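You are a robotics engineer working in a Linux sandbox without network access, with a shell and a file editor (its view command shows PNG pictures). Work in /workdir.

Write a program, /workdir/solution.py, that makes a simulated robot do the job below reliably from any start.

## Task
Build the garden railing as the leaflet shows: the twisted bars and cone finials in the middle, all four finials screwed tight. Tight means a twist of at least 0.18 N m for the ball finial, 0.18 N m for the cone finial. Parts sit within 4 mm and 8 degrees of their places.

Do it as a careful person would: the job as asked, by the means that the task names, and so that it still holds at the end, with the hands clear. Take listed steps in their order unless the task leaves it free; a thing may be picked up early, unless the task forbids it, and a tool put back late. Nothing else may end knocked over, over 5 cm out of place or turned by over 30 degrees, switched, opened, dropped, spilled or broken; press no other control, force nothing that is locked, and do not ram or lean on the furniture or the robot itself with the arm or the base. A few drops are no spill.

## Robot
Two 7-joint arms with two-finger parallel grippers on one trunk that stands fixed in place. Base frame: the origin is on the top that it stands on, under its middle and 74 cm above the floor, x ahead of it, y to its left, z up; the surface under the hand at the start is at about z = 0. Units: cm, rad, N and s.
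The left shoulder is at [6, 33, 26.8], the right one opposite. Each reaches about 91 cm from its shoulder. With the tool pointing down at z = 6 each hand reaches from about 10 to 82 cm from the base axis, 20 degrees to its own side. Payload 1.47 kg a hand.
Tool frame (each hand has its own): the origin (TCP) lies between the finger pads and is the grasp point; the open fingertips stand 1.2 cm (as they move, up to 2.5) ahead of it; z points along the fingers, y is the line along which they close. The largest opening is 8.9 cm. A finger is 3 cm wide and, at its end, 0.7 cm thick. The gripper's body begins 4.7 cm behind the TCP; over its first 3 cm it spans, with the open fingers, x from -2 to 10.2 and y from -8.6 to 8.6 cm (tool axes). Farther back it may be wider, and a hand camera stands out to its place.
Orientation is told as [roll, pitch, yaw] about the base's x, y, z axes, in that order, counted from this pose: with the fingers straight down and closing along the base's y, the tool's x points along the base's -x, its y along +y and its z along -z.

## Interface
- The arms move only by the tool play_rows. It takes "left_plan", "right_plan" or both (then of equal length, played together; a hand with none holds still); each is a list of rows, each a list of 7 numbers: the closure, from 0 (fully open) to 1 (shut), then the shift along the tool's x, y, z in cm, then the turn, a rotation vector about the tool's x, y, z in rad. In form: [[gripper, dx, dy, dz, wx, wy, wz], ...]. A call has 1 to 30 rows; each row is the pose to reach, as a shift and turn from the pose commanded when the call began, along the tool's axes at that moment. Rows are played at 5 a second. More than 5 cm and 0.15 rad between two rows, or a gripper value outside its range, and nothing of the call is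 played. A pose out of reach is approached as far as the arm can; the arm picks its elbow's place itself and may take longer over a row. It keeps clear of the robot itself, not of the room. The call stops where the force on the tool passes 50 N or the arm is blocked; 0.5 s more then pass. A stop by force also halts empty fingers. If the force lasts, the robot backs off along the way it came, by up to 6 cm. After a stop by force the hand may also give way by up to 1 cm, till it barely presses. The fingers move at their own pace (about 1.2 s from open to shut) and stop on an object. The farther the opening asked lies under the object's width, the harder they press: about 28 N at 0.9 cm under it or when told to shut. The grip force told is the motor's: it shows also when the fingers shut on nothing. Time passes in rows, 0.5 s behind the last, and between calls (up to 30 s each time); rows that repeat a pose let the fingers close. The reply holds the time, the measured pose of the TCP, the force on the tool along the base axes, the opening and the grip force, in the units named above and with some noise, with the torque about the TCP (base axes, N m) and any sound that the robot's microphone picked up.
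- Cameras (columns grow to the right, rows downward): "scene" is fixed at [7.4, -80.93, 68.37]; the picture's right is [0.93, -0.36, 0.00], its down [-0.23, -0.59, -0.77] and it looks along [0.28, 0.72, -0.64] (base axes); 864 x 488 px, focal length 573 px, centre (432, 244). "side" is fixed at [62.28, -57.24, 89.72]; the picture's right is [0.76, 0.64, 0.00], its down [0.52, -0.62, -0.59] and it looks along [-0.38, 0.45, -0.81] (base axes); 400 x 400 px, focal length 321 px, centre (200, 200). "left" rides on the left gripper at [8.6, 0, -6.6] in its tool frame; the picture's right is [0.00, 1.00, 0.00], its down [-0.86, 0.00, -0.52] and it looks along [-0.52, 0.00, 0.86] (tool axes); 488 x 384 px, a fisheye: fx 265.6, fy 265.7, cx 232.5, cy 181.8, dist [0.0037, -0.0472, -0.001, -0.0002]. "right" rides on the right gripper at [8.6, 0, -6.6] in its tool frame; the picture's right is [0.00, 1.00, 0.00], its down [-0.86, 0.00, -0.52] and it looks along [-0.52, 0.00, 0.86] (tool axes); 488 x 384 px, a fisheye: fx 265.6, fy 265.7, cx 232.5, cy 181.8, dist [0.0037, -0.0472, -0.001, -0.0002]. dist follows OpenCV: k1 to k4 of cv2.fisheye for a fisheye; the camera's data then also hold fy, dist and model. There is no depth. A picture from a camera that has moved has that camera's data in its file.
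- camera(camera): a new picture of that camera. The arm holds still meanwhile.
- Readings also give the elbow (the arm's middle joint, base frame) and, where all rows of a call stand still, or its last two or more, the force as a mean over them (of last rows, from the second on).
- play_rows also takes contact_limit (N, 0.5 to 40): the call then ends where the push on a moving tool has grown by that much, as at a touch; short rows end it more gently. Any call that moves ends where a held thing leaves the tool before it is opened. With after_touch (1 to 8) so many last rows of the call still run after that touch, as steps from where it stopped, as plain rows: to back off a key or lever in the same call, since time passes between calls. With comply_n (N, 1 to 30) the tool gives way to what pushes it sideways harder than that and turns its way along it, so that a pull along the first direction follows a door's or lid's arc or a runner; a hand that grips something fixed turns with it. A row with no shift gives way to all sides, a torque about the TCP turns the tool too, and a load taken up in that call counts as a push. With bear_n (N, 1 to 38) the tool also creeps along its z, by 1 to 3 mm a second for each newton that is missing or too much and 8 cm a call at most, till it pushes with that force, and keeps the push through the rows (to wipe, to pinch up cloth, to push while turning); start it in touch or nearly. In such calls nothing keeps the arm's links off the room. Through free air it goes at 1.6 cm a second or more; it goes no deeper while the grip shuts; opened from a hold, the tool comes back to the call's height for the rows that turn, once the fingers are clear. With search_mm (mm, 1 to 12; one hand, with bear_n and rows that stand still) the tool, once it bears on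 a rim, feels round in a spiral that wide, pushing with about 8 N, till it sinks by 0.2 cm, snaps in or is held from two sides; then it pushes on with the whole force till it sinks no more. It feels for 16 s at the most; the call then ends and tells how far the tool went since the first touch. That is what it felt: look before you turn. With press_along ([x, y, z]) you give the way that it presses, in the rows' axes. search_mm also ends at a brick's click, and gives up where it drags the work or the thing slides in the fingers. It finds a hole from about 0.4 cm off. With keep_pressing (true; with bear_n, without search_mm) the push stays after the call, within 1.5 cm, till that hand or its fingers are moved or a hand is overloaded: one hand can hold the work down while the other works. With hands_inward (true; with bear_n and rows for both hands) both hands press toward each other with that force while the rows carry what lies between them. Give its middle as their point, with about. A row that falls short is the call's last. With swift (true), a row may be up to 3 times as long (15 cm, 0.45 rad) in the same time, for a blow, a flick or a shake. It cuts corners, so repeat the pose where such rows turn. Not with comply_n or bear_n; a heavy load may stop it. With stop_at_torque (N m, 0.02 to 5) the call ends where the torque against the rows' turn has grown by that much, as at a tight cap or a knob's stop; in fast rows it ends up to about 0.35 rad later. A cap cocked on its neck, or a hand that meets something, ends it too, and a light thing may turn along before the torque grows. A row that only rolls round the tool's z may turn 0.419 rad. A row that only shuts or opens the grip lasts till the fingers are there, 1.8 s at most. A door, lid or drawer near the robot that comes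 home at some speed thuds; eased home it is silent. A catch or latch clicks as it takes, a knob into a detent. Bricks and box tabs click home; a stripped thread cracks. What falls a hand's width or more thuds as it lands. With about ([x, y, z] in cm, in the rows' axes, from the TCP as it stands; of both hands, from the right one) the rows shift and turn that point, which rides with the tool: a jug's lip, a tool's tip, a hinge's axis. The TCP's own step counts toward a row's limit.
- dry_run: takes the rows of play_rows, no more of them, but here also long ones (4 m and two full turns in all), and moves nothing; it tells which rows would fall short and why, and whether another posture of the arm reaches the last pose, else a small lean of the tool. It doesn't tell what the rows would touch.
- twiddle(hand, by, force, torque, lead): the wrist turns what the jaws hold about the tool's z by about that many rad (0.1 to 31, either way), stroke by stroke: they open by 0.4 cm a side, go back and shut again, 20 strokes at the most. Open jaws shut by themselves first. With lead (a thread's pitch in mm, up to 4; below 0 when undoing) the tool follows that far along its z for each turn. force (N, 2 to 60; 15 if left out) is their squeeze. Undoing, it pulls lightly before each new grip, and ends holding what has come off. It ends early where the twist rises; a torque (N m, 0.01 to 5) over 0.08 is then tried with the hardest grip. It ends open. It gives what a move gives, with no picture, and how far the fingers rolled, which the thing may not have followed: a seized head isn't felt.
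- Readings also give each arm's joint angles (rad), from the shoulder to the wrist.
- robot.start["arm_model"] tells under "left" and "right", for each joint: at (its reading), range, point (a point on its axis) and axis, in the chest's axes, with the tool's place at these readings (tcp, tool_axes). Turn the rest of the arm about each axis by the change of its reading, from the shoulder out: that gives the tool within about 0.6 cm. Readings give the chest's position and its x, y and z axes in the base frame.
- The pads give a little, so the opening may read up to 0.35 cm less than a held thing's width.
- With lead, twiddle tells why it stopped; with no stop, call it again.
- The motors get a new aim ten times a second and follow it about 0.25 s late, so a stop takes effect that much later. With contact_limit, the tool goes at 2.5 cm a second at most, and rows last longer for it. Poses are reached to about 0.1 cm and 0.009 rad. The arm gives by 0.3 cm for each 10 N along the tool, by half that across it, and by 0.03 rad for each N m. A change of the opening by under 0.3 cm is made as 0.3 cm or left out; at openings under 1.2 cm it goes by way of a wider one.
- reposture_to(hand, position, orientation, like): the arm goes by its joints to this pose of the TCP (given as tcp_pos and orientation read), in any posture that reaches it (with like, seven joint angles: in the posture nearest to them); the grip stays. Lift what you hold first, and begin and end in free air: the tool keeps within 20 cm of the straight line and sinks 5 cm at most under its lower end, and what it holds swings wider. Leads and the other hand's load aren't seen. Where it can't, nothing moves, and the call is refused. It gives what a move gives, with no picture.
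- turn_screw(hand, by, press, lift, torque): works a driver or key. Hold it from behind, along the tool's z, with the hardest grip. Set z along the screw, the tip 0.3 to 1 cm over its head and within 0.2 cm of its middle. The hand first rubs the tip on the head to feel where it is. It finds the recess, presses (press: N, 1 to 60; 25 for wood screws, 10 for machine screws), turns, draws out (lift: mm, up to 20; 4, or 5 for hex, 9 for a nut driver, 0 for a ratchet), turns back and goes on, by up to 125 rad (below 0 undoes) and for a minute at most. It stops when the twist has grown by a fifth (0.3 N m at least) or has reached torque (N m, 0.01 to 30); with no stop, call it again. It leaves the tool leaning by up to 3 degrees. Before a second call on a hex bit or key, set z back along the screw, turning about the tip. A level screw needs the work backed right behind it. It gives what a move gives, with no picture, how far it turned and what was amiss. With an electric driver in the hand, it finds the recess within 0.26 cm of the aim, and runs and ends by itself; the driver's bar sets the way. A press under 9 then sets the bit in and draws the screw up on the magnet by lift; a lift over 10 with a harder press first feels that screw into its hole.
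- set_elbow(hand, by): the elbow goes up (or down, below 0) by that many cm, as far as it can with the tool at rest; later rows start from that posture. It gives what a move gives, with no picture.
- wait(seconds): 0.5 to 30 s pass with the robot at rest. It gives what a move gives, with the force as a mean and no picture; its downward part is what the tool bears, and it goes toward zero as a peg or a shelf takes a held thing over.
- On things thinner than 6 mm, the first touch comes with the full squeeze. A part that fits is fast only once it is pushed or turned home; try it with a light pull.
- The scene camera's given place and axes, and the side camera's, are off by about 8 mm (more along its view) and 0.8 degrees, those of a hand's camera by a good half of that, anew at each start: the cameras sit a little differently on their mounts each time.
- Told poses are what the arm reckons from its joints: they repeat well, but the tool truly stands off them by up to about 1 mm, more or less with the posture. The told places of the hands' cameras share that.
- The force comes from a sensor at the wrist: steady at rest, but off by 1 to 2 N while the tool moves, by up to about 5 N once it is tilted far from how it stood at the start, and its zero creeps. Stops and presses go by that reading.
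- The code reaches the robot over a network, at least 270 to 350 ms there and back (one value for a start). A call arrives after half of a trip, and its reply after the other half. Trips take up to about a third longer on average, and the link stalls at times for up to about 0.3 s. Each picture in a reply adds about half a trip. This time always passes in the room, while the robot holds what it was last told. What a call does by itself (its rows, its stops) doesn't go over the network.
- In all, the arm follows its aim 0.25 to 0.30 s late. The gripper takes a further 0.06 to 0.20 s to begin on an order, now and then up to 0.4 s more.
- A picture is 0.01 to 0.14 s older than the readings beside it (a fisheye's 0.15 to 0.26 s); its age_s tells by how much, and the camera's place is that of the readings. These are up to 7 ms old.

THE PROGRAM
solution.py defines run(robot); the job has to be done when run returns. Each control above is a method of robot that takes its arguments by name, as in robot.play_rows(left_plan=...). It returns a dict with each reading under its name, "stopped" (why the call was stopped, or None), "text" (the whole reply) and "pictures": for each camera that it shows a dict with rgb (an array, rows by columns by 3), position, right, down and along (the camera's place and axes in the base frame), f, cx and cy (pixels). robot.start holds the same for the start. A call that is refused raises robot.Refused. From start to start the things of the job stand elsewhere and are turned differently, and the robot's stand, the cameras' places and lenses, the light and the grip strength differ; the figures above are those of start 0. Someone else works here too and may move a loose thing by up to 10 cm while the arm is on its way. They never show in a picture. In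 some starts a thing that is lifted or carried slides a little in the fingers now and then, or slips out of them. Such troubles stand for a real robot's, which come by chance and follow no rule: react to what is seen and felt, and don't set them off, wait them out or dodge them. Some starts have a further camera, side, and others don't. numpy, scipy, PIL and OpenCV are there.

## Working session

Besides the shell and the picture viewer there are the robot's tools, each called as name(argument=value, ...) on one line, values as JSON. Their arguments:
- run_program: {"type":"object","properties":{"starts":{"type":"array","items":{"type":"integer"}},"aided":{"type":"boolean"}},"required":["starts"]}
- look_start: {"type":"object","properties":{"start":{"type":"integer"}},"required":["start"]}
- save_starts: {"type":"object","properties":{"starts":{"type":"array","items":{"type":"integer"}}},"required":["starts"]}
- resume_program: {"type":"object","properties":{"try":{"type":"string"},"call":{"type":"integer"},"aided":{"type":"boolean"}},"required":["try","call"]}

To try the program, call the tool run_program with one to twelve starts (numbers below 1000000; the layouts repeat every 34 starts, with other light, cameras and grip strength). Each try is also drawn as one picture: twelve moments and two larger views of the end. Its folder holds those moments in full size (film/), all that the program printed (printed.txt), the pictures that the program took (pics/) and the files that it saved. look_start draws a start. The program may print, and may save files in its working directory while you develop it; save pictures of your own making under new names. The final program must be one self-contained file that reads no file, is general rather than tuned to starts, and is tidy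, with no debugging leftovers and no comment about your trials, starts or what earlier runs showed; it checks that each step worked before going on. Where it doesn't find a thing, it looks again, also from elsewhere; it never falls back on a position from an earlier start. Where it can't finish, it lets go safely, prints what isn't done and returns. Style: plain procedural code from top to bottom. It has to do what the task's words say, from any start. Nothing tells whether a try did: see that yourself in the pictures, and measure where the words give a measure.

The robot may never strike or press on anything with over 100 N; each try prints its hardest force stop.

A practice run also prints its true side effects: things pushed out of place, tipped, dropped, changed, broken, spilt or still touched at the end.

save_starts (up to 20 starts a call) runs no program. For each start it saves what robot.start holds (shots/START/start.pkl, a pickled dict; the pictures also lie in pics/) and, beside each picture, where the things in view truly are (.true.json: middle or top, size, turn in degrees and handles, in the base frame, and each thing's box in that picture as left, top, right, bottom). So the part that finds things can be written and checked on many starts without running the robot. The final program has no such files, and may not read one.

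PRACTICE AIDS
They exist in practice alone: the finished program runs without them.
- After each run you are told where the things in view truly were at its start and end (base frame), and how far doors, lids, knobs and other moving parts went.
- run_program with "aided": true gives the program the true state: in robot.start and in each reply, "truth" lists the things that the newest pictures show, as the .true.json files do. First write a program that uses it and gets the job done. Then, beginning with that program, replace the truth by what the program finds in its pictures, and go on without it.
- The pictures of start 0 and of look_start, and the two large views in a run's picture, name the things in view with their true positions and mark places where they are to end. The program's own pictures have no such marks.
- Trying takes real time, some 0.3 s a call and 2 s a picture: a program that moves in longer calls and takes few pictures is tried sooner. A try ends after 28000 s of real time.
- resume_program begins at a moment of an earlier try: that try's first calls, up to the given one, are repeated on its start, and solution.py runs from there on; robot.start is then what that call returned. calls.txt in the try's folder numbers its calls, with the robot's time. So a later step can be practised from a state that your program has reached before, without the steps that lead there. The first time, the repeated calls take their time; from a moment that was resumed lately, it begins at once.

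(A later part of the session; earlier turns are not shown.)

```bash
cd /workdir; sed -n 1,270p dev/p4_find.py
```

```text
# ---------------------------------------------------------------- the things on the table

def foot():
    return S["foot"]["pose"]


def of_kind(*kinds):
    return [thing for thing in S["things"] if thing["kind"] in kinds]


def built():
    return [thing for thing in S["things"] if "seat" in thing]


def loose(*kinds):
    return [thing for thing in of_kind(*kinds) if "seat" not in thing]


def besides(*things):
    return [thing for thing in S["things"] if not any(thing is left_out for left_out in things)]


def missing(kind):
    return COUNTS[kind] - len(of_kind(kind))


def lying(frame):
    return lean(frame) > 0.9


def middle_of(kind, frame):
    return apply(frame, (0, 0, MIDDLES[kind]))


def drawn(things):
    return [(SHAPES[thing["kind"]], thing["pose"]) for thing in things
            if thing["kind"] not in ("block", "rest") and thing["pose"] is not None]


def railing_shape():
    return joined([(SHAPES["foot"], np.eye(4))] + [(SHAPES[thing["kind"]], thing["seat"]) for thing in built()])


def move_foot(frame):
    S["foot"]["pose"] = frame
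    for thing in built():
        thing["pose"] = frame @ thing["seat"]


# ---------------------------------------------------------------- finding things in the pictures

CELL, CORNER = 0.5, np.array([-15.0, -90.0])
CELLS = CORNER + CELL * np.stack(np.indices((230, 330)), -1)
TINTS = ("iron", "copper", "brass", "wood", "paper", "light")
TINT_OF = {"knuckle": "copper", "ball": "brass", "cone": "brass", "twisted": "iron", "plain": "iron"}
TEMPLATES = {  # (tint, height, patch, weight) in the thing's own frame
    "foot": [("iron", 2.6, rectangle(15.5, 1.2), 0.5),
             *[("iron", 1.3, rectangle(1.1, 1.4, x, y), 0.125) for x in (-14, 14) for y in (-3.9, 3.9)],
             *[("iron", 1.3, rectangle(10.5, 0.7, 0, y), -0.4) for y in (-4, 4)],
             *[("iron", 1.3, rectangle(0.6, 4, x), -0.1) for x in (-17.8, 17.8)]],
    **{kind: [("iron", 1.3, rectangle(12, 0.8), 0.6), *[("iron", 1.3, rectangle(0.8, 0.8, x), 0.2) for x in (1.1 - end, end - 1.1)],
              *[("iron", 1.3, rectangle(13, 0.4, 0, y), -0.4) for y in (-2.7, 2.7)],
              *[("iron", 1.3, rectangle(0.7, 0.8, x), -0.2) for x in (-end - 1.3, end + 1.3)]]
       for kind, end in (("straight", 13.8), ("scrolled", 15.6))},
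    "block": [*[("light", 4, rectangle(10, 0.7, 0, y), 0.7) for y in (-2.7, 2.7)],
              *[("light", 4, rectangle(0.5, 3.2, x), 0.3) for x in (-9.6, 9.6)],
              *[("light", 4, rectangle(10, 0.5, 0, y), -0.7) for y in (-4.7, 4.7)],
              *[("light", 4, rectangle(0.5, 3.2, x), -0.3) for x in (-11.5, 11.5)],
              ("wood", 4, rectangle(12, 5), 0.5), *[("iron", 9, rectangle(0.5, 0.5, x), 0.15) for x in BLOCK_X]],
    "leaflet": [("paper", 1.3, rectangle(20, 0.4, 0, -8.1), 0.4), ("wood", 0, rectangle(20, 0.6, 0, -10.9), 0.3),
                *[("paper", z, rectangle(0.5, 1.2, x, 0.7 * z - 9.5), 0.1) for z in (4, 9, 20) for x in (-20.2, 20.2)],
                *[("paper", z, rectangle(0.5, 1.2, x, 0.7 * z - 9.5), -0.1) for z in (4, 9, 20) for x in (-22.2, 22.2)]],
}
POSTURES = {  # how a round part can rest: (lean, height of its foot, height of its middle on the part)
    "knuckle": [(0, 0, 1.5), (np.pi / 2, 1.35, 1.5)], "ball": [(0, 0, 2.0), (1.52, 1.2, 2.0)], "cone": [(0, 0, 2.1), (1.76, 1.7, 2.1)]}


def bar_template(height):
    return [("iron", height, rectangle(6.5, 0.4), 1), *[("iron", height, rectangle(6.5, 0.4, 0, y), -0.5) for y in (-1.9, 1.9)]]


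def tints(view):
    """How much (0 to 255) each pixel looks like each material, judged against the wood of the table."""
    if "tints" not in view:
        logs = np.log(view["image"] + 6)
        tone = np.stack([logs[..., 1], logs[..., 0] - logs[..., 1], logs[..., 1] - logs[..., 2]], -1)
        seen = tone[::4, ::4][view["free"][::4, ::4] > 0]
        warmth = seen[:, 1] / 2 + seen[:, 2]
        wood = np.percentile(warmth, 80)
        for _ in range(3):
            near = abs(warmth - wood) < 0.12
            wood = np.median(warmth[near])
        light, red, yellow = np.moveaxis(tone - np.median(seen[near], 0), -1, 0)
        grey, dark = np.clip(-(red / 2 + yellow + 0.08) / 0.17, 0, 1), np.clip(-(light + 0.45) / 0.4, 0, 1)
        copper, brass = np.clip((red - yellow / 4 - 0.07) / 0.12, 0, 1), np.clip((yellow - 1.3 * red - 0.12) / 0.15, 0, 1)
        paper, coloured = grey * np.clip((light + 0.15) / 0.3, 0, 1), np.maximum(copper, brass)
        iron = np.maximum(grey * np.clip((0.35 - light) / 0.3, 0, 1), dark) * (1 - coloured)
        shares = (iron, copper, brass, (1 - grey) * (1 - coloured), paper, np.clip(light / 1.2 + 0.5, 0, 1))
        view["tints"] = {tint: np.uint8(255 * share) for tint, share in zip(TINTS, shares)}
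    return view["tints"]


def unblocked(view):
    """The view without the robot's own body and, once it is known, the leaflet."""
    balls = [(0, 0, 4, 5), (-3, 0, 10, 6), *[(-6, 0, z, 5) for z in range(16, 70, 7)]]
    for hand in HANDS:
        points, axes, tools = chain(hand, view["joints"][hand][None])
        centres, radii = link_spheres(points, axes)
        balls += [(*shoulder(hand)[:2], z, 5.8) for z in range(3, 34, 4)] + list(np.column_stack([centres[0], radii]))
        if hand != view["hand"]:
            balls += [(*apply(tools[0], (2, 0, z)), 8.5) for z in (-2, -10, -20)]
    balls = np.array(balls)
    out = balls[:, :3] - view["eye"][:3, 3]
    limits = np.sqrt(np.maximum((out ** 2).sum(1) - balls[:, 3] ** 2, 0))
    sight = rays(view, np.stack(np.indices(view["free"].shape)[::-1], -1)[2::4, 2::4])
    hidden = cv2.resize(np.uint8((sight @ out.T > limits).any(-1)), view["free"].shape[::-1], interpolation=cv2.INTER_NEAREST)
    tints(view)
    return without(dict(view, free=view["free"] & (1 - hidden)), drawn(of_kind("leaflet")))


def charter(views):
    """Returns chart(tint, height): the tint on a level plane, as the mean of the views, in cells."""
    charts = {}

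    def chart(tint, height):
        if height not in charts:
            points = np.dstack([CELLS, np.full(CELLS.shape[:2], height)])
            seen, totals = 0, np.zeros((len(TINTS), *CELLS.shape[:2]), np.float32)
            for view in views:
                pixels = project(view, points)
                weight = np.float32(sample(view["free"], pixels) * 1600.0 / ((points - view["eye"][:3, 3]) ** 2).sum(2))
                seen, totals = seen + weight, totals + [weight * sample(view["tints"][each], pixels) for each in TINTS]
            charts[height] = dict(zip(TINTS, totals / 255 / (seen + 0.1)), seen=seen)
            charts[height]["light"] = 1.2 * (charts[height]["light"] - 0.5 * seen / (seen + 0.1))
        return charts[height][tint]

    return chart


def patch_mask(polygon, frame, size, corner):
    corners = (apply(frame, level(polygon, 0))[:, 1::-1] - corner[::-1]) / CELL
    fine = cv2.fillPoly(np.zeros(np.array(size) * 3, np.float32), [np.int32(np.round((corners * 3 + 1) * 16))], 1, cv2.LINE_8, 4)
    return cv2.resize(fine, size[::-1], interpolation=cv2.INTER_AREA)


def match(chart, template, allowed, turns=np.pi, count=60):
    """The level pose, among the allowed cells, at which a template fits the charts best, and its score."""
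    reach = int(max(np.hypot(*np.array(patch).T).max() for _, _, patch, _ in template) / CELL) + 2
    best = (None, -np.inf)
    for yaw in np.arange(count) * turns / count:
        kernels = {}
        for tint, height, patch, weight in template:
            mask = patch_mask(patch, flat_pose(0, 0, 0, yaw), (2 * reach + 1,) * 2, np.full(2, -reach * CELL))
            kernels[tint, height] = kernels.get((tint, height), 0) + mask * weight / mask.sum()
        score = sum(cv2.filter2D(chart(*key), -1, kernel, borderType=cv2.BORDER_CONSTANT) for key, kernel in kernels.items())
        cell = np.unravel_index(np.argmax(np.where(allowed, score, -9)), score.shape)
        if score[cell] > best[1]:
            best = (flat_pose(*CELLS[cell], 0, yaw), float(score[cell]))
    return best


def outside(things, half_y=2.2):
    """The cells of the table that are off the middle lines of these long things."""
    far, right, left = S["edges"]
    allowed = (CELLS[..., 0] > -10) & (CELLS[..., 0] < far) & (CELLS[..., 1] > right) & (CELLS[..., 1] < left)
    for thing in things:
        allowed &= patch_mask(rectangle(19, half_y), thing["pose"], allowed.shape, CORNER) < 0.5
    return allowed


def table_edges(chart):
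    """Where the table ends ahead of the robot, to its right and to its left."""
    seen = np.minimum(chart("seen", 0), 0.3)
    wood, edges = chart("wood", 0) * seen, []
    for axis, band, start, step in ((0, slice(90, 270), 120, 1), (1, slice(40, 160), 110, -1), (1, slice(40, 160), 250, 1)):
        share = np.moveaxis(wood, axis, 0)[:, band].sum(1) / (np.moveaxis(seen, axis, 0)[:, band].sum(1) + 1e-6)
        bare = np.flatnonzero(share[start::step] < 0.4)
        edges.append(CORNER[axis] + CELL * (start + step * (bare[0] if len(bare) else len(share[start::step]))))
    return edges


def nearest_views(views, point, count):
    """The views that show the point best."""
    def badness(view):
        around = point + np.array([(0, 0, 0), (2, 0, 0), (-2, 0, 0), (0, 2, 0), (0, -2, 0)])
        hidden = 1 - sample(view["free"], project(view, around)[None]).mean()
        return norm(view["eye"][:3, 3] - point) * (1 + 4 * hidden)
    return sorted(views, key=badness)[:count]


def overlap(views, kind, frame):
    """How well a part's silhouettes agree with the pixels of its colour there (intersection over union)."""
    both = either = 1e-6
    for view in views:
        mask = silhouette(view, apply(frame, SHAPES[kind]["points"]), SHAPES[kind])
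        x, y, width, height = cv2.boundingRect(mask)
        rim = int(0.8 * view["f"] / norm(view["eye"][:3, 3] - middle_of(kind, frame))) + 1
        window = np.s_[max(y - rim, 0):y + height + rim, max(x - rim, 0):x + width + rim]
        mask, tint = mask[window], tints(view)[TINT_OF[kind]][window] / 255
        free = view["free"][window] * cv2.dilate(mask, np.ones((2 * rim + 1,) * 2, np.uint8))
        both, either = both + (np.minimum(mask, tint) * free).sum(), either + (np.maximum(mask, tint) * free).sum()
    return both / either


def refit(kind, frame, views, reaches=(8, 5, 3, 2, 2)):
    """Fits a resting thing anew. Returns its pose and the quality."""
    model, about = SHAPES[kind], flat_pose(*middle_of(kind, frame), heading(frame[:3, 0]))
    if kind in RAILS:
        spread = (0.7, 0.7, 0.3, 0.1, 0.02, 0.1)
    elif kind in BARS and lean(frame) < 0.3:
        spread, about = (0.7, 0.7, 0, 0.03, 0.03, 0.01), pose(apply(frame, (0, 0, 2)))
        model = dict(model, points=np.maximum(model["points"], (-1, -1, BLOCK_TOP - BLOCK_FLOOR)))
    elif kind in BARS:
        spread, about = (0.7, 0.7, 0.7, 0, 0.1, 0.1), flat_pose(*middle_of(kind, frame), heading(frame[:3, 2]))
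    else:
        spread = (0.7, 0.7, 0, 0, 0, 0.2 * (kind not in PROFILES or lean(frame) > 0.3))
    return fit_pose(views, model, frame, spread, reaches, about)


def identify(kinds, spot, views):
    """Which of the round parts lies or stands at the spot, and how. Returns (score, kind, pose)."""
    found = []
    for kind in kinds:
        for tilt, rise, middle in POSTURES[kind]:
            frames = [flat_pose(*spot[:2], rise, yaw) @ pose((-middle * np.sin(tilt), 0, 0), turn((0, tilt, 0)))
                      for yaw in np.arange(12 if tilt else 1) * np.pi / 6]
            frames.sort(key=lambda frame: -overlap(views, kind, frame))
            for frame in frames[:1] + [frame for frame in frames if frame[:3, 2] @ frames[0][:3, 2] < -0.4][:1]:
                frame, quality = refit(kind, frame, views, (5, 3, 2, 2))
                found.append((0.7 * overlap(views, kind, frame) + 0.3 * quality, kind, frame))
    debug("identify", [(kind[0] + "ls"[lean(frame) < .3], round(float(score), 2)) for score, kind, frame in found])
    return max(found, key=lambda entry: entry[0])


def peaks(values, allowed, count, least):
    """The middles of the strongest blobs of a chart."""
    values, found = cv2.GaussianBlur(values, (0, 0), 1.2) * allowed, []
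    while len(found) < count and values.max() > least:
        spot = CELLS[np.unravel_index(values.argmax(), values.shape)]
        for _ in range(3):
            weight = np.maximum(values - 0.4 * values.max(), 0) * (np.linalg.norm(CELLS - spot, axis=2) < 2.6)
            spot = (CELLS * weight[..., None]).sum((0, 1)) / weight.sum()
        found.append(np.r_[spot, 1.3])
        values[np.linalg.norm(CELLS - spot, axis=2) < 3.0] = 0
    return found


def find_round_parts(chart, views):
    for tint, kinds in (("copper", ["knuckle"]), ("brass", FINIALS)):
        for spot in peaks(chart(tint, 1.3), outside([]), sum(map(missing, kinds)) + 2, 0.2):
            if any(map(missing, kinds)):
                score, kind, frame = identify(kinds, spot, nearest_views(views, spot, 4))
                if score > 0.5 and missing(kind):
                    S["things"].append({"kind": kind, "pose": frame})


def find_rails(chart, views):
    while any(map(missing, RAILS)):
        allowed = outside([S["foot"], *loose(*RAILS)])
        frame, score, kind = max([(*match(chart, TEMPLATES[kind], allowed), kind) for kind in RAILS if missing(kind)],
                                 key=lambda entry: entry[1])
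        near = nearest_views(views, frame[:3, 3], 5)
        guesses = [frame @ pose((0, 0, z), turn((roll, 0, 0))) for z, roll in ((0, 0), (1.2, 0), (0.8, 0.6), (0.8, -0.6))]
        fits = [refit(kind, guess, near, (4, 3, 2, 2)) for guess in guesses]
        frame, quality = max(fits, key=lambda entry: entry[1])
        debug("rail", kind, round(score, 2), [round(q, 2) for _, q in fits], frame[:3, 3], round(lean(frame), 2))
        if score < 0.35 or quality < 0.4:
            return
```

```bash
cd /workdir; sed -n 271,503p dev/p4_find.py
```

```text
        S["things"].append({"kind": kind, "pose": frame})


def find_block(chart, views):
    frame, score = match(chart, TEMPLATES["block"], outside([S["foot"]], 4))
    frame, quality = refit("block", facing_as(frame, S["block"]["pose"]), nearest_views(views, frame[:3, 3], 5))
    debug("block", round(score, 2), round(quality, 2))
    if score > 0.6:
        S["block"]["pose"] = frame
        S["things"].append(S["block"])


def facing_as(frame, before):
    """The pose of a long thing whose ends are alike, with its x pointing the way it did before."""
    return frame @ flat_pose(0, 0, 0, np.pi * (frame[:3, 0] @ before[:3, 0] < 0))


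def fit_in_block(kind, x, views):
    near = nearest_views(views, S["block"]["pose"][:3, 3], 4)
    return refit(kind, S["block"]["pose"] @ pose((x, 0, BLOCK_FLOOR)), near, (8, 6, 4, 3, 2, 2))


def find_standing_bars(views):
    for x, kind in zip(BLOCK_X, S["block"]["bars"]):
        frame, quality = fit_in_block(kind, x, views)
        debug("bar", kind, x, round(quality, 2))
        if quality > 0.45 and missing(kind) and all(apart(frame, bar["pose"])[0] > 2 for bar in loose(*BARS)):
            S["things"].append({"kind": kind, "pose": frame})


def find_lying_bars(views):
    """Finds bars that have fallen, and lie on the table or on something."""
    tried = []
    while any(map(missing, BARS)) and len(tried) < 5:
        clear = [without(view, drawn(S["things"])) for view in views]
        chart = charter(clear)
        spot, _, height = max([(*match(chart, bar_template(height), outside(tried, 1.2)), height) for height in (0.9, 2.0, 3.3, 4.8)],
                              key=lambda entry: entry[1])
        tried.append({"pose": spot})
        near = nearest_views(clear, spot[:3, 3], 5)
        guesses = [spot @ flat_pose(0, 0, height - 0.3, yaw) @ pose(axes=turn((0, np.pi / 2 + slope, 0))) @ pose((0, 0, -7))
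                   for yaw in (0, np.pi) for slope in (0, 0.2, -0.2)]
        frame, _ = max([refit("plain", guess, near) for guess in guesses], key=lambda entry: entry[1])
        frame, quality, kind = max([(*refit(kind, frame, near), kind) for kind in BARS if missing(kind)], key=lambda entry: entry[1])
        debug("lying bar", spot[:2, 3], height, kind, round(quality, 2), round(overlap(near, kind, frame), 2))
        if quality > 0.62 and overlap(near, kind, frame) > 0.4:
            S["things"].append({"kind": kind, "pose": frame})


def calibrate(views):
    """Fits the foot, how differently the two arms reckon its place, and the mounts of both hand cameras to the views."""
    clear, start = [without(view, drawn(besides(S["foot"]))) for view in views], foot()

    def arrange(x):
        changes = dict(zip(HANDS, x[6:].reshape(2, 6)))
        frames = {hand: shifted(nudged(start, (x[0], x[1], 0, 0, 0, x[2])), side * x[3:6]) for hand, side in zip(HANDS, (1, -1))}
        return [(dict(view, eye=nudged(view["told"], S["mount"][view["hand"]] + changes[view["hand"]])), frames[view["hand"]])
                for view in clear]

    x, quality = fit(arrange, SHAPES["foot"], [1, 1, 0.1] + [0.02] * 3 + ([0.4] * 3 + [0.01] * 3) * 2, (10, 7, 5, 3, 2, 2))
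    debug("calibrate", len(views), x, round(quality, 2))
    if quality < 0.6:
        raise Astray("the foot rail is not in the same place in all pictures")
    move_foot(nudged(start, (x[0], x[1], 0, 0, 0, x[2])))
    for hand, change in zip(HANDS, x[6:].reshape(2, 6)):
        S["mount"][hand] = S["mount"][hand] + change
    for view in views:
        remount(view)


def fit_railing(views, start, reaches=(8, 5, 3, 2, 2)):
    """Fits the foot with all that is built on it, and keeps the result if it is good. Returns whether it is."""
    views = [without(view, drawn(besides(S["foot"], *built()))) for view in views]
    frame, quality = fit_pose(views, railing_shape(), start, (0.5, 0.5, 0, 0, 0, 0.03), reaches)
    debug("railing", (inverse(foot()) @ frame)[:2, 3], round(quality, 2))
    if quality > 0.4:
        move_foot(frame)
    return quality > 0.4


def find_railing(views):
    """Finds the railing near its last place, or else anywhere in the views. Returns whether it is found."""
    if not fit_railing(views, foot()):
        frame, _ = match(charter([unblocked(view) for view in views]), TEMPLATES["foot"], outside([]))
        return fit_railing(views, facing_as(frame, foot()))
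    return True


# ---------------------------------------------------------------- looking round

OVERVIEW = [(26, 6, 0.0), (50, 18, 0.6), (34, 22, 1.57), (46, 10, 3.14)]  # x, y and yaw of the left hand
UNSEEN = (pose((70, 0, 0)), (49, 200, 27), 0)  # where things may stand as long as none is known


def fence(far, right, left):
    """Walls ahead of the robot and at its sides."""
    return [(pose((far + 50, 0, 50)), (50, 300, 100), 0), (pose((0, max(left, 47) + 50, 50)), (300, 50, 100), 0),
            (pose((0, min(right, -47) - 50, 50)), (300, 50, 100), 0)]


def view_from(hand, tools):
    """A list with the picture from the best of these (tool pose, cost) pairs, or an empty one."""
    employ(hand)
    ranked = choose(hand, [{"path": [tool], "cost": cost} for tool, cost in tools], gap_now(hand), stances=STANCES[:3])
    return [look(hand)] if go(ranked, least=0.8, tries=4) else []


def view_of(point, distances, yaws, pitches):
    """A list with one picture of the point, by either hand; earlier distances, yaws and pitches are preferred."""
    tools = [(facing(point, distance, yaw, pitch), 0.5 * (a + c) + 0.25 * b)
             for a, distance in enumerate(distances) for b, yaw in enumerate(yaws) for c, pitch in enumerate(pitches)]
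    for hand in (S["busy"], other(S["busy"])):
        ranked = choose(hand, [{"path": [tool], "cost": cost} for tool, cost in tools], OPEN, alone=True, stances=STANCES[:1])
        views = any(option["room"] > 1 for option in ranked) and view_from(hand, tools)
        if views:
            return views
    return []


def overview():
    """Pictures of the whole table, taken from above all that may stand on it."""
    views, room = [], S["room"]
    S["room"] = [UNSEEN, *room]
    label("over")
    for hand in (S["busy"], other(S["busy"])):
        side = 1 if hand == "left" else -1
        for x, y, yaw in OVERVIEW:
            views += view_from(hand, [(tool_pose((x, side * y, 42), side * (yaw + more), 0.1), abs(more)) for more in (0, 0.3, -0.3)])
    S["room"] = room
    if len(views) < 3:
        raise Stuck("the hands cannot get to where the table is seen")
    return views


def foot_views():
    """Close pictures of the foot from many sides, by both hands."""
    views, middle = [], foot()[:3, 3] + 2 * UP
    label("cal")
    for hand in (S["busy"], other(S["busy"])):
        side, bearing = (1 if hand == "left" else -1), heading(middle - shoulder(hand))
        for yaw, pitch, roll, right in ((0.9, 0.5, 0, 0.35), (0.9, -0.1, 0, -0.3), (2.3, 0.3, 0.35, 0), (3.7, 0.55, 0, -0.3),
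                                        (3.7, 0, 0, 0.3), (5.2, 0.3, -0.35, 0)):
            views += view_from(hand, [(facing(middle, distance, bearing + side * (yaw + more), pitch, roll, right), abs(more) + distance / 10)
                                      for more in (0, 0.3, -0.3) for distance in (26, 30, 35, 41)])
    return views


def find_missing(views):
    views = [without(unblocked(view), drawn(built())) for view in views]
    chart = charter(views)
    if not of_kind("block"):
        find_block(chart, views)
    if of_kind("block"):
        find_standing_bars(views)
    find_rails(chart, views)
    find_round_parts(chart, views)
    find_lying_bars(views)


def take_stock(views):
    """Finds all loose things anew."""
    S["things"] = [*of_kind("foot", "leaflet", "rest"), *built()]
    find_missing(views)


def tell_bars_apart(views):
    """Looks at the block from both sides to learn which two of its holes hold the twisted bars."""
    label("block")
    frame = S["block"]["pose"]
    for side in (1, -1):
        yaws = heading(side * frame[:3, 1]) + np.array([0, 0.4, -0.4, 0.8, -0.8])
        views = views + view_of(frame[:3, 3] + 9 * UP, (27, 32, 38), yaws, (-0.2, 0.1))
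    twist = [fit_in_block("twisted", x, views)[1] - fit_in_block("plain", x, views)[1] for x in BLOCK_X]
    debug("twist", np.array(twist))
    S["block"]["bars"] = ["twisted" if amount >= sorted(twist)[2] else "plain" for amount in twist]
    return views


def complete_stock(views, needed):
    """Takes stock; as long as a needed kind is short, looks more closely at one part of the table after another."""
    take_stock(views)
    far, right, left = S["edges"]
    spots = [np.array([x, y, 0]) for x in np.arange(6, far, 22) for y in np.linspace(right + 10, left - 10, 5)]
    while spots and any(map(missing, needed)):
        seen = charter([unblocked(view) for view in views])("seen", 1.3)
        spots.sort(key=lambda spot: np.median(seen[np.linalg.norm(CELLS - spot[:2], axis=2) < 12]))
        label("more")
        debug("short of", [kind for kind in COUNTS if missing(kind)])
        for spot in spots[:5]:
            views = views + view_of(spot, (38, 46, 54), np.arange(8) * np.pi / 4, (0.3, -0.1))
        del spots[:5]
        find_missing(views)
    debug("stock", " ".join(f"{thing['kind'][:3]}{thing['pose'][:3, 3].round(1)}{'L' * lying(thing['pose'])}" for thing in besides(*built())))


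def first_survey():
    """Finds the room, the foot and the loose things, and how the hand cameras sit on their mounts."""
    links = np.vstack([link_spheres(*chain(hand, joints_now(hand)[None])[:2])[0][0] for hand in HANDS])
    S.update(things=[], edges=(100, -90, 75), block={"kind": "block", "pose": np.eye(4), "bars": BARS * 2})
    S["room"] = [UNSEEN, *fence(max(68, links[:, 0].max() + 16), links[:, 1].min() - 14, links[:, 1].max() + 14)]
    for hand in ("right", "left", "right"):
        park(hand)
    S["room"] = fence(68, 0, 0)
    views = overview()
    clear = [unblocked(view) for view in views]
    frame, score = match(charter(clear), TEMPLATES["leaflet"], outside([]), 2 * np.pi, 120)
    if score > 0.6:
        S["things"].append({"kind": "leaflet", "pose": frame})
    chart = charter([unblocked(view) for view in views])
    S["edges"] = table_edges(chart)
    S["foot"] = {"kind": "foot", "pose": match(chart, TEMPLATES["foot"], outside([]))[0]}
    S["things"].append(S["foot"])
    calibrate(views)
    for leaflet in of_kind("leaflet"):
        leaflet["pose"] = refit("leaflet", leaflet["pose"], views)[0]
    take_stock(views)
    S["room"] = fence(*S["edges"])
    views += foot_views()
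    calibrate(views)
    complete_stock(views, COUNTS)
    if not of_kind("block"):
        raise Astray("the bars are not found")
    take_stock(tell_bars_apart(views))
    S["things"] += [{"kind": "rest", "pose": flat_pose(*rail["pose"][:2, 3], 0, heading(rail["pose"][:3, 0]))}
                    for rail in of_kind("straight") if rail["pose"][2, 3] > 0.6]


def survey(kind):
    """Looks the table over again after something has moved."""
    views = overview()
    if not find_railing(views):
        raise Astray("the railing is not found")
    complete_stock(views, [kind])
```

```bash
cd /workdir; sed -n 1,330p dev/p5_steps.py
```

```text
# ---------------------------------------------------------------- planning a carry

STEPS = [("twisted", -4.0), ("twisted", 4.0), ("plain", -12.0), ("plain", 12.0), ("straight", 0.0),
         *[("knuckle", x) for x in SOCKET_X], ("scrolled", 0.0),
         ("cone", -4.0), ("cone", 4.0), ("ball", -12.0), ("ball", 12.0)]
NAMES = {"twisted": "twisted bar", "plain": "plain bar", "straight": "straight rail", "scrolled": "scrolled rail",
         "knuckle": "knuckle", "cone": "cone finial", "ball": "ball finial"}
PIN_TOP, THREAD_START = SOCKET_FLOOR + BAR_LENGTH, 20.0
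SEAT_Z = {"twisted": 1.2, "plain": 1.2, "straight": 14.7, "knuckle": 15.5, "scrolled": 18.5, "cone": 19.3, "ball": 19.3}
GRIPS = {  # height of the gripped point on the upright part, its width there, and how far the fingertips go past it
    "twisted": (16.1, 0.8, 2.4), "plain": (16.1, 0.8, 2.4), "straight": (0.4, 2.4, 1.0), "scrolled": (0.4, 2.4, 1.0),
    "knuckle": (1.5, 2.7, 1.2), "ball": (2.55, 2.7, 0.65), "cone": (2.2, 2.58, 1.2)}
SYMMETRY = {"twisted": 4, "plain": 4, "straight": 2, "scrolled": 2, "knuckle": 12, "ball": 12, "cone": 12}
TWIST = 0.26  # N m to which the finials are screwed
TURNING_TIPS = {"cone": 21.0, "ball": 21.9}  # height of the fingertips while they screw; at a ball they pass over the scroll
SLANTS = [  # grips on a lying round part: (tilt along it, side of the camera, roll round it, skew in plan, cost)
    *[(tilt, side, 0, 0, 0) for tilt, side in ((0, 1), (0, -1), (0.4, -1), (0.56, -1), (0.5, 1), (0.95, 1), (1.05, 1), (1.15, 1))],
    *[(tilt, side, roll, skew, 1 + 4 * abs(roll) + 3 * abs(skew))
      for tilt, side, roll, skew in product((0, 0.55, -0.55), (1, -1), (0, 0.35, -0.35, 0.55, -0.55), (0, 0.6, -0.6))
      if tilt < 0 or roll or skew]]


def entry_z(kind):
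    return SOCKET_TOP if kind in BARS else PIN_TOP


def hover_z(kind):
    return entry_z(kind) + 1.3 + SLIP * (kind in BARS)


def spins(count):
    return np.arange(count) * 2 * np.pi / count


def grip_on(point, axes, width, bite):
    """The tool pose that has the point between the pads, with the fingertips clear of the table."""
    tool = pose(point, axes) @ pose((0.6 * axes[2, 0], 0, bite - tip_ahead(width)))
    tips = apply(tool, level(rectangle(1.5, width / 2 + 0.7), tip_ahead(width)))
    return raised(tool, max(0.13 - tips[:, 2].min(), 0))


def holds(kind, frame):
    """Ways to hold a part. Each has the tool poses that take it so, and for each the part's pose in the tool frame."""
    height, width, bite = GRIPS[kind]
    ways = []
    if kind in RAILS and lean(frame) > 0.2:
        tools = [grip_on(middle_of(kind, frame), tool_pose((0, 0, 0), heading(frame[:3, 0]) + spin)[:3, :3], width, 1.5) for spin in spins(2)]
        ways = [{"helds": [inverse(tool) @ frame], "tools": [tool], "cost": 0.0} for tool in tools]
        width = 2.4 * abs(frame[2, 2]) + RAIL_THICK * abs(frame[2, 1])
    elif not lying(frame):
        for tilt in (0, 0.2, -0.2) if kind in RAILS else (0, 0.3, -0.3, 0.6, -0.6):
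            deep = bite - 1.2 * abs(tilt) * (kind in BARS)
            turned = [frame @ flat_pose(0, 0, 0, spin) for spin in spins(SYMMETRY[kind])]
            tools = [grip_on(apply(own, (0, 0, height)), own[:3, :3] @ turn((0, tilt, 0)) @ DOWNWARD, width, deep) for own in turned]
            ways.append({"helds": [inverse(tool) @ own for tool, own in zip(tools, turned)], "tools": tools, "cost": 4 * abs(tilt)})
    else:
        slants = SLANTS
        if kind in BARS:
            height, width, slants = 9.5, 1.35, [(tilt, 1, 0, 0, 0) for tilt in (0.55, 0.8, 1.0)]
        for tilt, side, roll, skew, cost in slants:
            for end in [frame, frame @ pose((0, 0, KNUCKLE_HIGH), DOWNWARD)][:1 + (kind == "knuckle" and not cost)]:
                point = apply(end, (0, 0, height))
                end = pose(point, turn(skew * UP) @ end[:3, :3]) @ pose((0, 0, -height))
                level_axes = tool_pose((0, 0, 0), heading(end[:3, 2]), tilt)[:3, :3] * (side, side, 1)
                tool = grip_on(point, turn(roll * end[:3, 2]) @ level_axes, width, 1.1)
                own = inverse(tool) @ end
                spin = heading(own[1, :2]) - np.pi / 2
                ways.append({"helds": [own @ flat_pose(0, 0, 0, spin - wrap(spin, np.pi / 2) * (kind in BARS))], "tools": [tool],
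                             "cost": cost, "skew": skew})
    return [dict(way, kind=kind, height=height, width=width, open=width + play_room, cost=way["cost"] + extra)
            for play_room, extra in ((2.6, 0), (1.3, 3)) for way in ways if not (extra and way.get("skew"))]


def approach(tool):
    """Tool poses from which a thing is looked at and then taken."""
    return [raised(tool @ pose((0, 0, -5)), 3), tool @ pose((0, 0, -3)), tool]


def sightings(tool):
    """Tool poses from which the seat shows on either side of the held part."""
    across = tool[:3, 1]
    back = np.cross(across, UP) * np.sign(np.cross(across, UP) @ (tool[:3, 0] + 0.5 * tool[:3, 2]))
    return [shifted(tool, -2.5 * back + side * 3.0 * across) for side in (1, -1)]


def seatings(kind, held, x):
    """Tool paths that show the seat from both sides, and then bring the held part into it."""
    if kind in FINIALS and held[2, 2] > -0.99 or kind in RAILS and abs(held[1, 2]) > 0.2:
        return []
    options = []
    for spin in spins(SYMMETRY[kind]):
        seat = foot() @ flat_pose(x, 0, THREAD_START if kind in FINIALS else SEAT_Z[kind], spin)
        seated = seat @ inverse(held)
        above = raised(seated, hover_z(kind) - seat[2, 3])
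        strokes = [seated @ flat_pose(0, 0, 0, angle) for angle in (0.9, -0.9) if kind in FINIALS]
        options.append({"path": [*sightings(above), above, *strokes, seated], "spin": spin,
                        "cost": 0.5 * abs(np.cos(spin)) * (kind not in RAILS)})
    return options


def settings(held, places):
    """Tool paths that set a held part down at one of the (pose, cost) places; a steep tool leaves it leaning a little."""
    options = []
    for frame, cost in places:
        tool = max([frame @ flat_pose(0, 0, 0, spin) @ inverse(held) for spin in spins(1 + lying(frame))], key=lambda tool: -tool[2, 2])
        extra = max(lean(tool @ pose(axes=DOWNWARD)) - (1.12 if tool[2, 0] > 0 else 0.56), 0)
        if extra < 0.14:
            hinge = np.cross(tool[:3, 2], -UP)
            tip = pose(frame[:3, 3] + UP * 1.15 * np.sin(extra), turn(hinge / max(norm(hinge), 1e-9) * extra))
            tool = tip @ shifted(tool, -frame[:3, 3])
            options.append({"path": [raised(tool, 4), tool @ pose((0, 0, -4)), tool], "cost": cost + 5 * extra, "frame": frame})
    return options


def plan_carry(thing, places, deliveries):
    """Hands and holds with which the thing can be taken at one of the (pose, cost) places, and delivered; best first."""
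    plans = []
    by_hold = zip(*[holds(thing["kind"], frame) for frame, _ in places])
    for same in sorted(by_hold, key=lambda same: same[0]["cost"]):
        hold = same[0]
        if any(plan["sure"] and plan["cost"] < hold["cost"] for plan in plans):
            break
        paths = deliveries(hold["helds"][0])
        grips = [{"path": approach(tool), "held": held, "cost": cost, "frame": frame}
                 for each, (frame, cost) in zip(same, places) for tool, held in zip(each["tools"], each["helds"])]
        for hand in HANDS if paths else ():
            takes = roomy(choose(hand, grips, hold["open"], skip=[thing, *of_kind("rest")], alone=True))
            gives = takes and roomy(choose(hand, paths, hold["width"] + 1, skip=[thing], alone=True))
            if gives:
                sure = all(best["room"] > 0.55 and not best["flip"] and not failures(hand, best) for best in (takes[0], gives[0]))
                plans.append(dict(hold, hand=hand, takes=takes, sure=sure,
                                  score=takes[0]["score"] + gives[0]["score"] - hold["cost"] - 0.5 * (hand != S["busy"])))
    return sorted(plans, key=lambda plan: -plan["score"])


def roomy(ranked):
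    return [option for option in ranked if option["room"] > 0]


def free_places(thing, rest):
    """Places on free parts of the table, with their costs, for the thing resting in this pose."""
    far, right, left = S["edges"]
    spots = np.array([(a, b, 1.5) for a in np.arange(14, min(far, 80) - 8, 4) for b in np.arange(right + 10, left - 9, 4)])
    room = box_distance(fixtures([thing]) + column("left") + column("right"), spots)
    reach = np.min([abs(np.linalg.norm((spots - shoulder(hand))[:, :2], axis=1) - 40) for hand in HANDS], 0)
    cost = np.linalg.norm(spots - thing["pose"][:3, 3], axis=1) / 25 - np.minimum(room, 12) / 3 + reach / 20
    cost += 100 * ((room < 4.5) | (reach > 19))
    body, places = load_spheres(thing["kind"], rest), []
    while len(places) < 80 and cost.min() < 50:
        k = cost.argmin()
        frames = [flat_pose(*spots[k, :2], 0, spin) for spin in spins(12)]
        places += [(frame @ rest, cost[k]) for frame in frames
                   if (box_distance(fixtures([thing]), apply(frame, body[:, :3])) - body[:, 3]).min() > 2.5]
        cost[np.linalg.norm(spots - spots[k], axis=1) < 9] = 100
    return [(frame, price - places[0][1]) for frame, price in places]


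def good_places(thing, rest, deliveries):
    """The free places from which the thing, resting in this pose, is best taken on, and the least score of doing so."""
    places = free_places(thing, rest)
    symmetric = thing["kind"] in PROFILES and not lying(rest)
    plans = plan_carry(thing, [(frame, 0) for frame, _ in places[::12 if symmetric else 1]], deliveries) if places else []
    least = plans[0]["score"] - 1 if plans else -np.inf
    good = [take["frame"] for plan in plans for take in plan["takes"] if plan["score"] - plan["takes"][0]["score"] + take["score"] > least]
    return [(frame, cost) for frame, cost in places
            if any(apart(frame, each)[0] < 0.1 and (symmetric or apart(frame, each)[1] < 0.1) for each in good)], least


def plan_stopover(thing, to_seat, to_beat):
    """Plans that put the thing down where it is taken on better: upright or, if that is awkward, lying as it does."""
    kind, here, middle = thing["kind"], [(thing["pose"], 0)], middle_of(thing["kind"], thing["pose"])
    as_it_is = shifted(thing["pose"], (-middle[0], -middle[1], -apply(thing["pose"], SHAPES[kind]["points"])[:, 2].min()))
    upright, then = good_places(thing, np.eye(4), to_seat)
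    if kind in RAILS:
        upright = [(frame @ flat_pose(0, 0, 0, -heading(as_it_is[:3, 0])) @ as_it_is, cost) for frame, cost in upright]
    plans = [dict(plan, places=upright, score=min(plan["score"], then) - 1.5)
             for plan in plan_carry(thing, here, lambda held: settings(held, upright))[:1]]
    if kind in PROFILES and lying(as_it_is) and max([to_beat] + [plan["score"] for plan in plans]) < 2:
        places, next_then = good_places(thing, as_it_is, lambda held: settings(held, upright))
        plans += [dict(plan, places=places, score=min(plan["score"], min(next_then, then) - 1.5) - 1.5)
                  for plan in plan_carry(thing, here, lambda held: settings(held, places) if abs(held[2, 2]) < 0.7 else [])[:1]]
    return plans


def plan_step(kind, x):
    """Chooses a part and how to carry it: to its seat or else, to be taken better next, to a place on the table."""
    def to_seat(held):
        return seatings(kind, held, x)

    things = sorted(loose(kind), key=lambda thing: norm(thing["pose"][:3, 3] - apply(foot(), (x, 0, 0))))
    plans = [(thing, plan) for thing in things for plan in plan_carry(thing, [(thing["pose"], 0)], to_seat)[:1]]
    for thing in things if kind not in BARS else ():
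        to_beat = max([plan["score"] for _, plan in plans], default=-np.inf)
        if to_beat < 3:
            plans += [(thing, plan) for plan in plan_stopover(thing, to_seat, to_beat)]
    if not plans:
        raise Stuck(f"neither hand can bring a {NAMES[kind]} to its place")
    return max(plans, key=lambda pair: pair[1]["score"])


# ---------------------------------------------------------------- taking a part and setting it down

def recognise(thing, view):
    """Fits the thing in a close picture. Returns whether it is there as thought, and rests as thought."""
    kind, before = thing["kind"], thing["pose"]
    views = [without(view, drawn(besides(thing)))]
    frame, quality = refit(kind, before, views, (10, 6, 4, 3, 2, 2))
    if quality == 0:
        frame, quality = refit(kind, before, [view], (6, 4, 3, 2, 2))
    share = overlap(views, kind, frame) if kind in PROFILES else 1
    debug("refit", kind, frame[:3, 3] - before[:3, 3], round(lean(frame), 2), round(quality, 2), round(share, 2))
    if quality > 0.4 and share > 0.65:
        thing["pose"] = frame
        return True
    if kind in PROFILES:
        spots = [spot for spot in peaks(charter([unblocked(views[0])])(TINT_OF[kind], 1.3), outside([]), 4, 0.3)
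                 if norm(spot - middle_of(kind, before)) < 6]
        for score, _, frame in [identify([kind], spot, views) for spot in spots[:1]]:
            if score > 0.7:
                thing["pose"] = frame
                return False
    raise Astray(f"the {NAMES[kind]} is not where it was")


def withdraw(hand, by):
    slide(hand, S["aim"][hand] @ pose((0, 0, -3)), step=1.0)
    slide(hand, raised(S["aim"][hand], by))


def take(thing, plan):
    """Grips the thing and lifts it. Returns the hold, or None if it has to be planned anew."""
    hand, kind = plan["hand"], thing["kind"]
    employ(hand)
    set_gap(hand, plan["open"])
    option = go(plan["takes"])
    if option is None:
        return None
    label("take " + kind)
    own = inverse(thing["pose"]) @ option["path"][-1]
    for k in range(2):
        if slide(hand, approach(thing["pose"] @ own)[k], contact_limit=8):
            return None
        if not (k and kind in BARS and not lying(thing["pose"]) or recognise(thing, look(hand))):
            return None
    tr(kind, thing["pose"][:3, 3])
    grip = thing["pose"] @ own
    grip = raised(grip, max(0.13 - apply(grip, level(rectangle(1.5, plan["width"] / 2 + 0.7), tip_ahead(plan["width"])))[:, 2].min(), 0))
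    blocked = slide(hand, raised(grip, 0.8), step=0.5, contact_limit=5) or slide(hand, grip, step=0.2, contact_limit=4)
    if blocked and apart(tool_now(hand), grip)[0] > 0.45 or abs(set_gap(hand, 0) - plan["width"]) > 0.45:
        say("bad grip", hand)
        blame(option)
        set_gap(hand, plan["open"])
        withdraw(hand, 3)
        return None
    say("grip", hand)
    deeper = (tool_now(hand)[2, 3] - (thing["pose"] @ own)[2, 3]) * UP
    S["hold"] = dict(plan, thing=thing, source=tool_now(hand), held=shifted(option["held"], -grip[:3, :3].T @ deeper))
    way = thing["pose"][:3, 2] if kind in BARS and not lying(thing["pose"]) else UP
    S["hold"]["stood"], thing["pose"] = thing["pose"], None
    slide(hand, shifted(grip, way * (5.5 + SLIP * (kind in BARS))), step=1.0)
    check_hold()
    return S["hold"]


def check_hold():
    if gap_now(S["hold"]["hand"]) < 0.4:
        raise Astray(f"the {NAMES[S['hold']['kind']]} has left the fingers")


def carry(hold, options):
    """Takes the held part to the first pose of the best option, and returns that."""
    load = load_spheres(hold["kind"], hold["held"])
    option = go(choose(hold["hand"], options, hold["width"] + 1), load)
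    if option is None:
        raise Astray(f"there is no way for the {NAMES[hold['kind']]}")
    return option


def release(hold, by=2.6):
    set_gap(hold["hand"], hold["width"] + by)
    S["hold"] = None


def land(hold, tool):
    """Lowers the held part onto the table or block, where it rests with the tool at this pose, and lets go."""
    hand = hold["hand"]
    if not slide(hand, raised(tool, 0.9), step=0.3, contact_limit=4):
        slide(hand, raised(tool, -0.4), step=0.08, contact_limit=2.5)
    say(f"landed {tool_now(hand)[2, 3] - tool[2, 3]:.2f}", hand)
    check_hold()
    release(hold)
    withdraw(hand, 4)


def set_down(hold):
    label("set " + hold["kind"])
    option = carry(hold, settings(hold["held"], hold["places"]))
    land(hold, option["path"][-1])
    frame = option["frame"]
    hold["thing"]["pose"] = flat_pose(*frame[:2, 3], 0, heading(frame[:3, 0])) if hold["kind"] in RAILS else frame


def give_back():
    """Puts what is still in the fingers back where it was taken, or else down where the hand is."""
    hold = S["hold"]
    if hold is None:
        return
    hand = hold["hand"]
    try:
        check_hold()
        carry(hold, [{"path": [raised(hold["source"], 5.5 + SLIP), hold["source"]], "cost": 0}])
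        if hold["kind"] in BARS and not lying(hold["stood"]):
            enter(hold, hold["stood"], BLOCK_TOP)
            lower(hold, BLOCK_FLOOR - 0.4, 0.2, 5)
        else:
            land(hold, hold["source"])
    except Astray:
        if gap_now(hand) > 0.4:
            slide(hand, raised(S["aim"][hand], -held_height(hold)), step=0.3, contact_limit=4)
    if S["hold"]:
        release(hold)
        withdraw(hand, 4)


# ---------------------------------------------------------------- putting a part in its place

def held_pose(hold):
    return tool_now(hold["hand"]) @ hold["held"]
```

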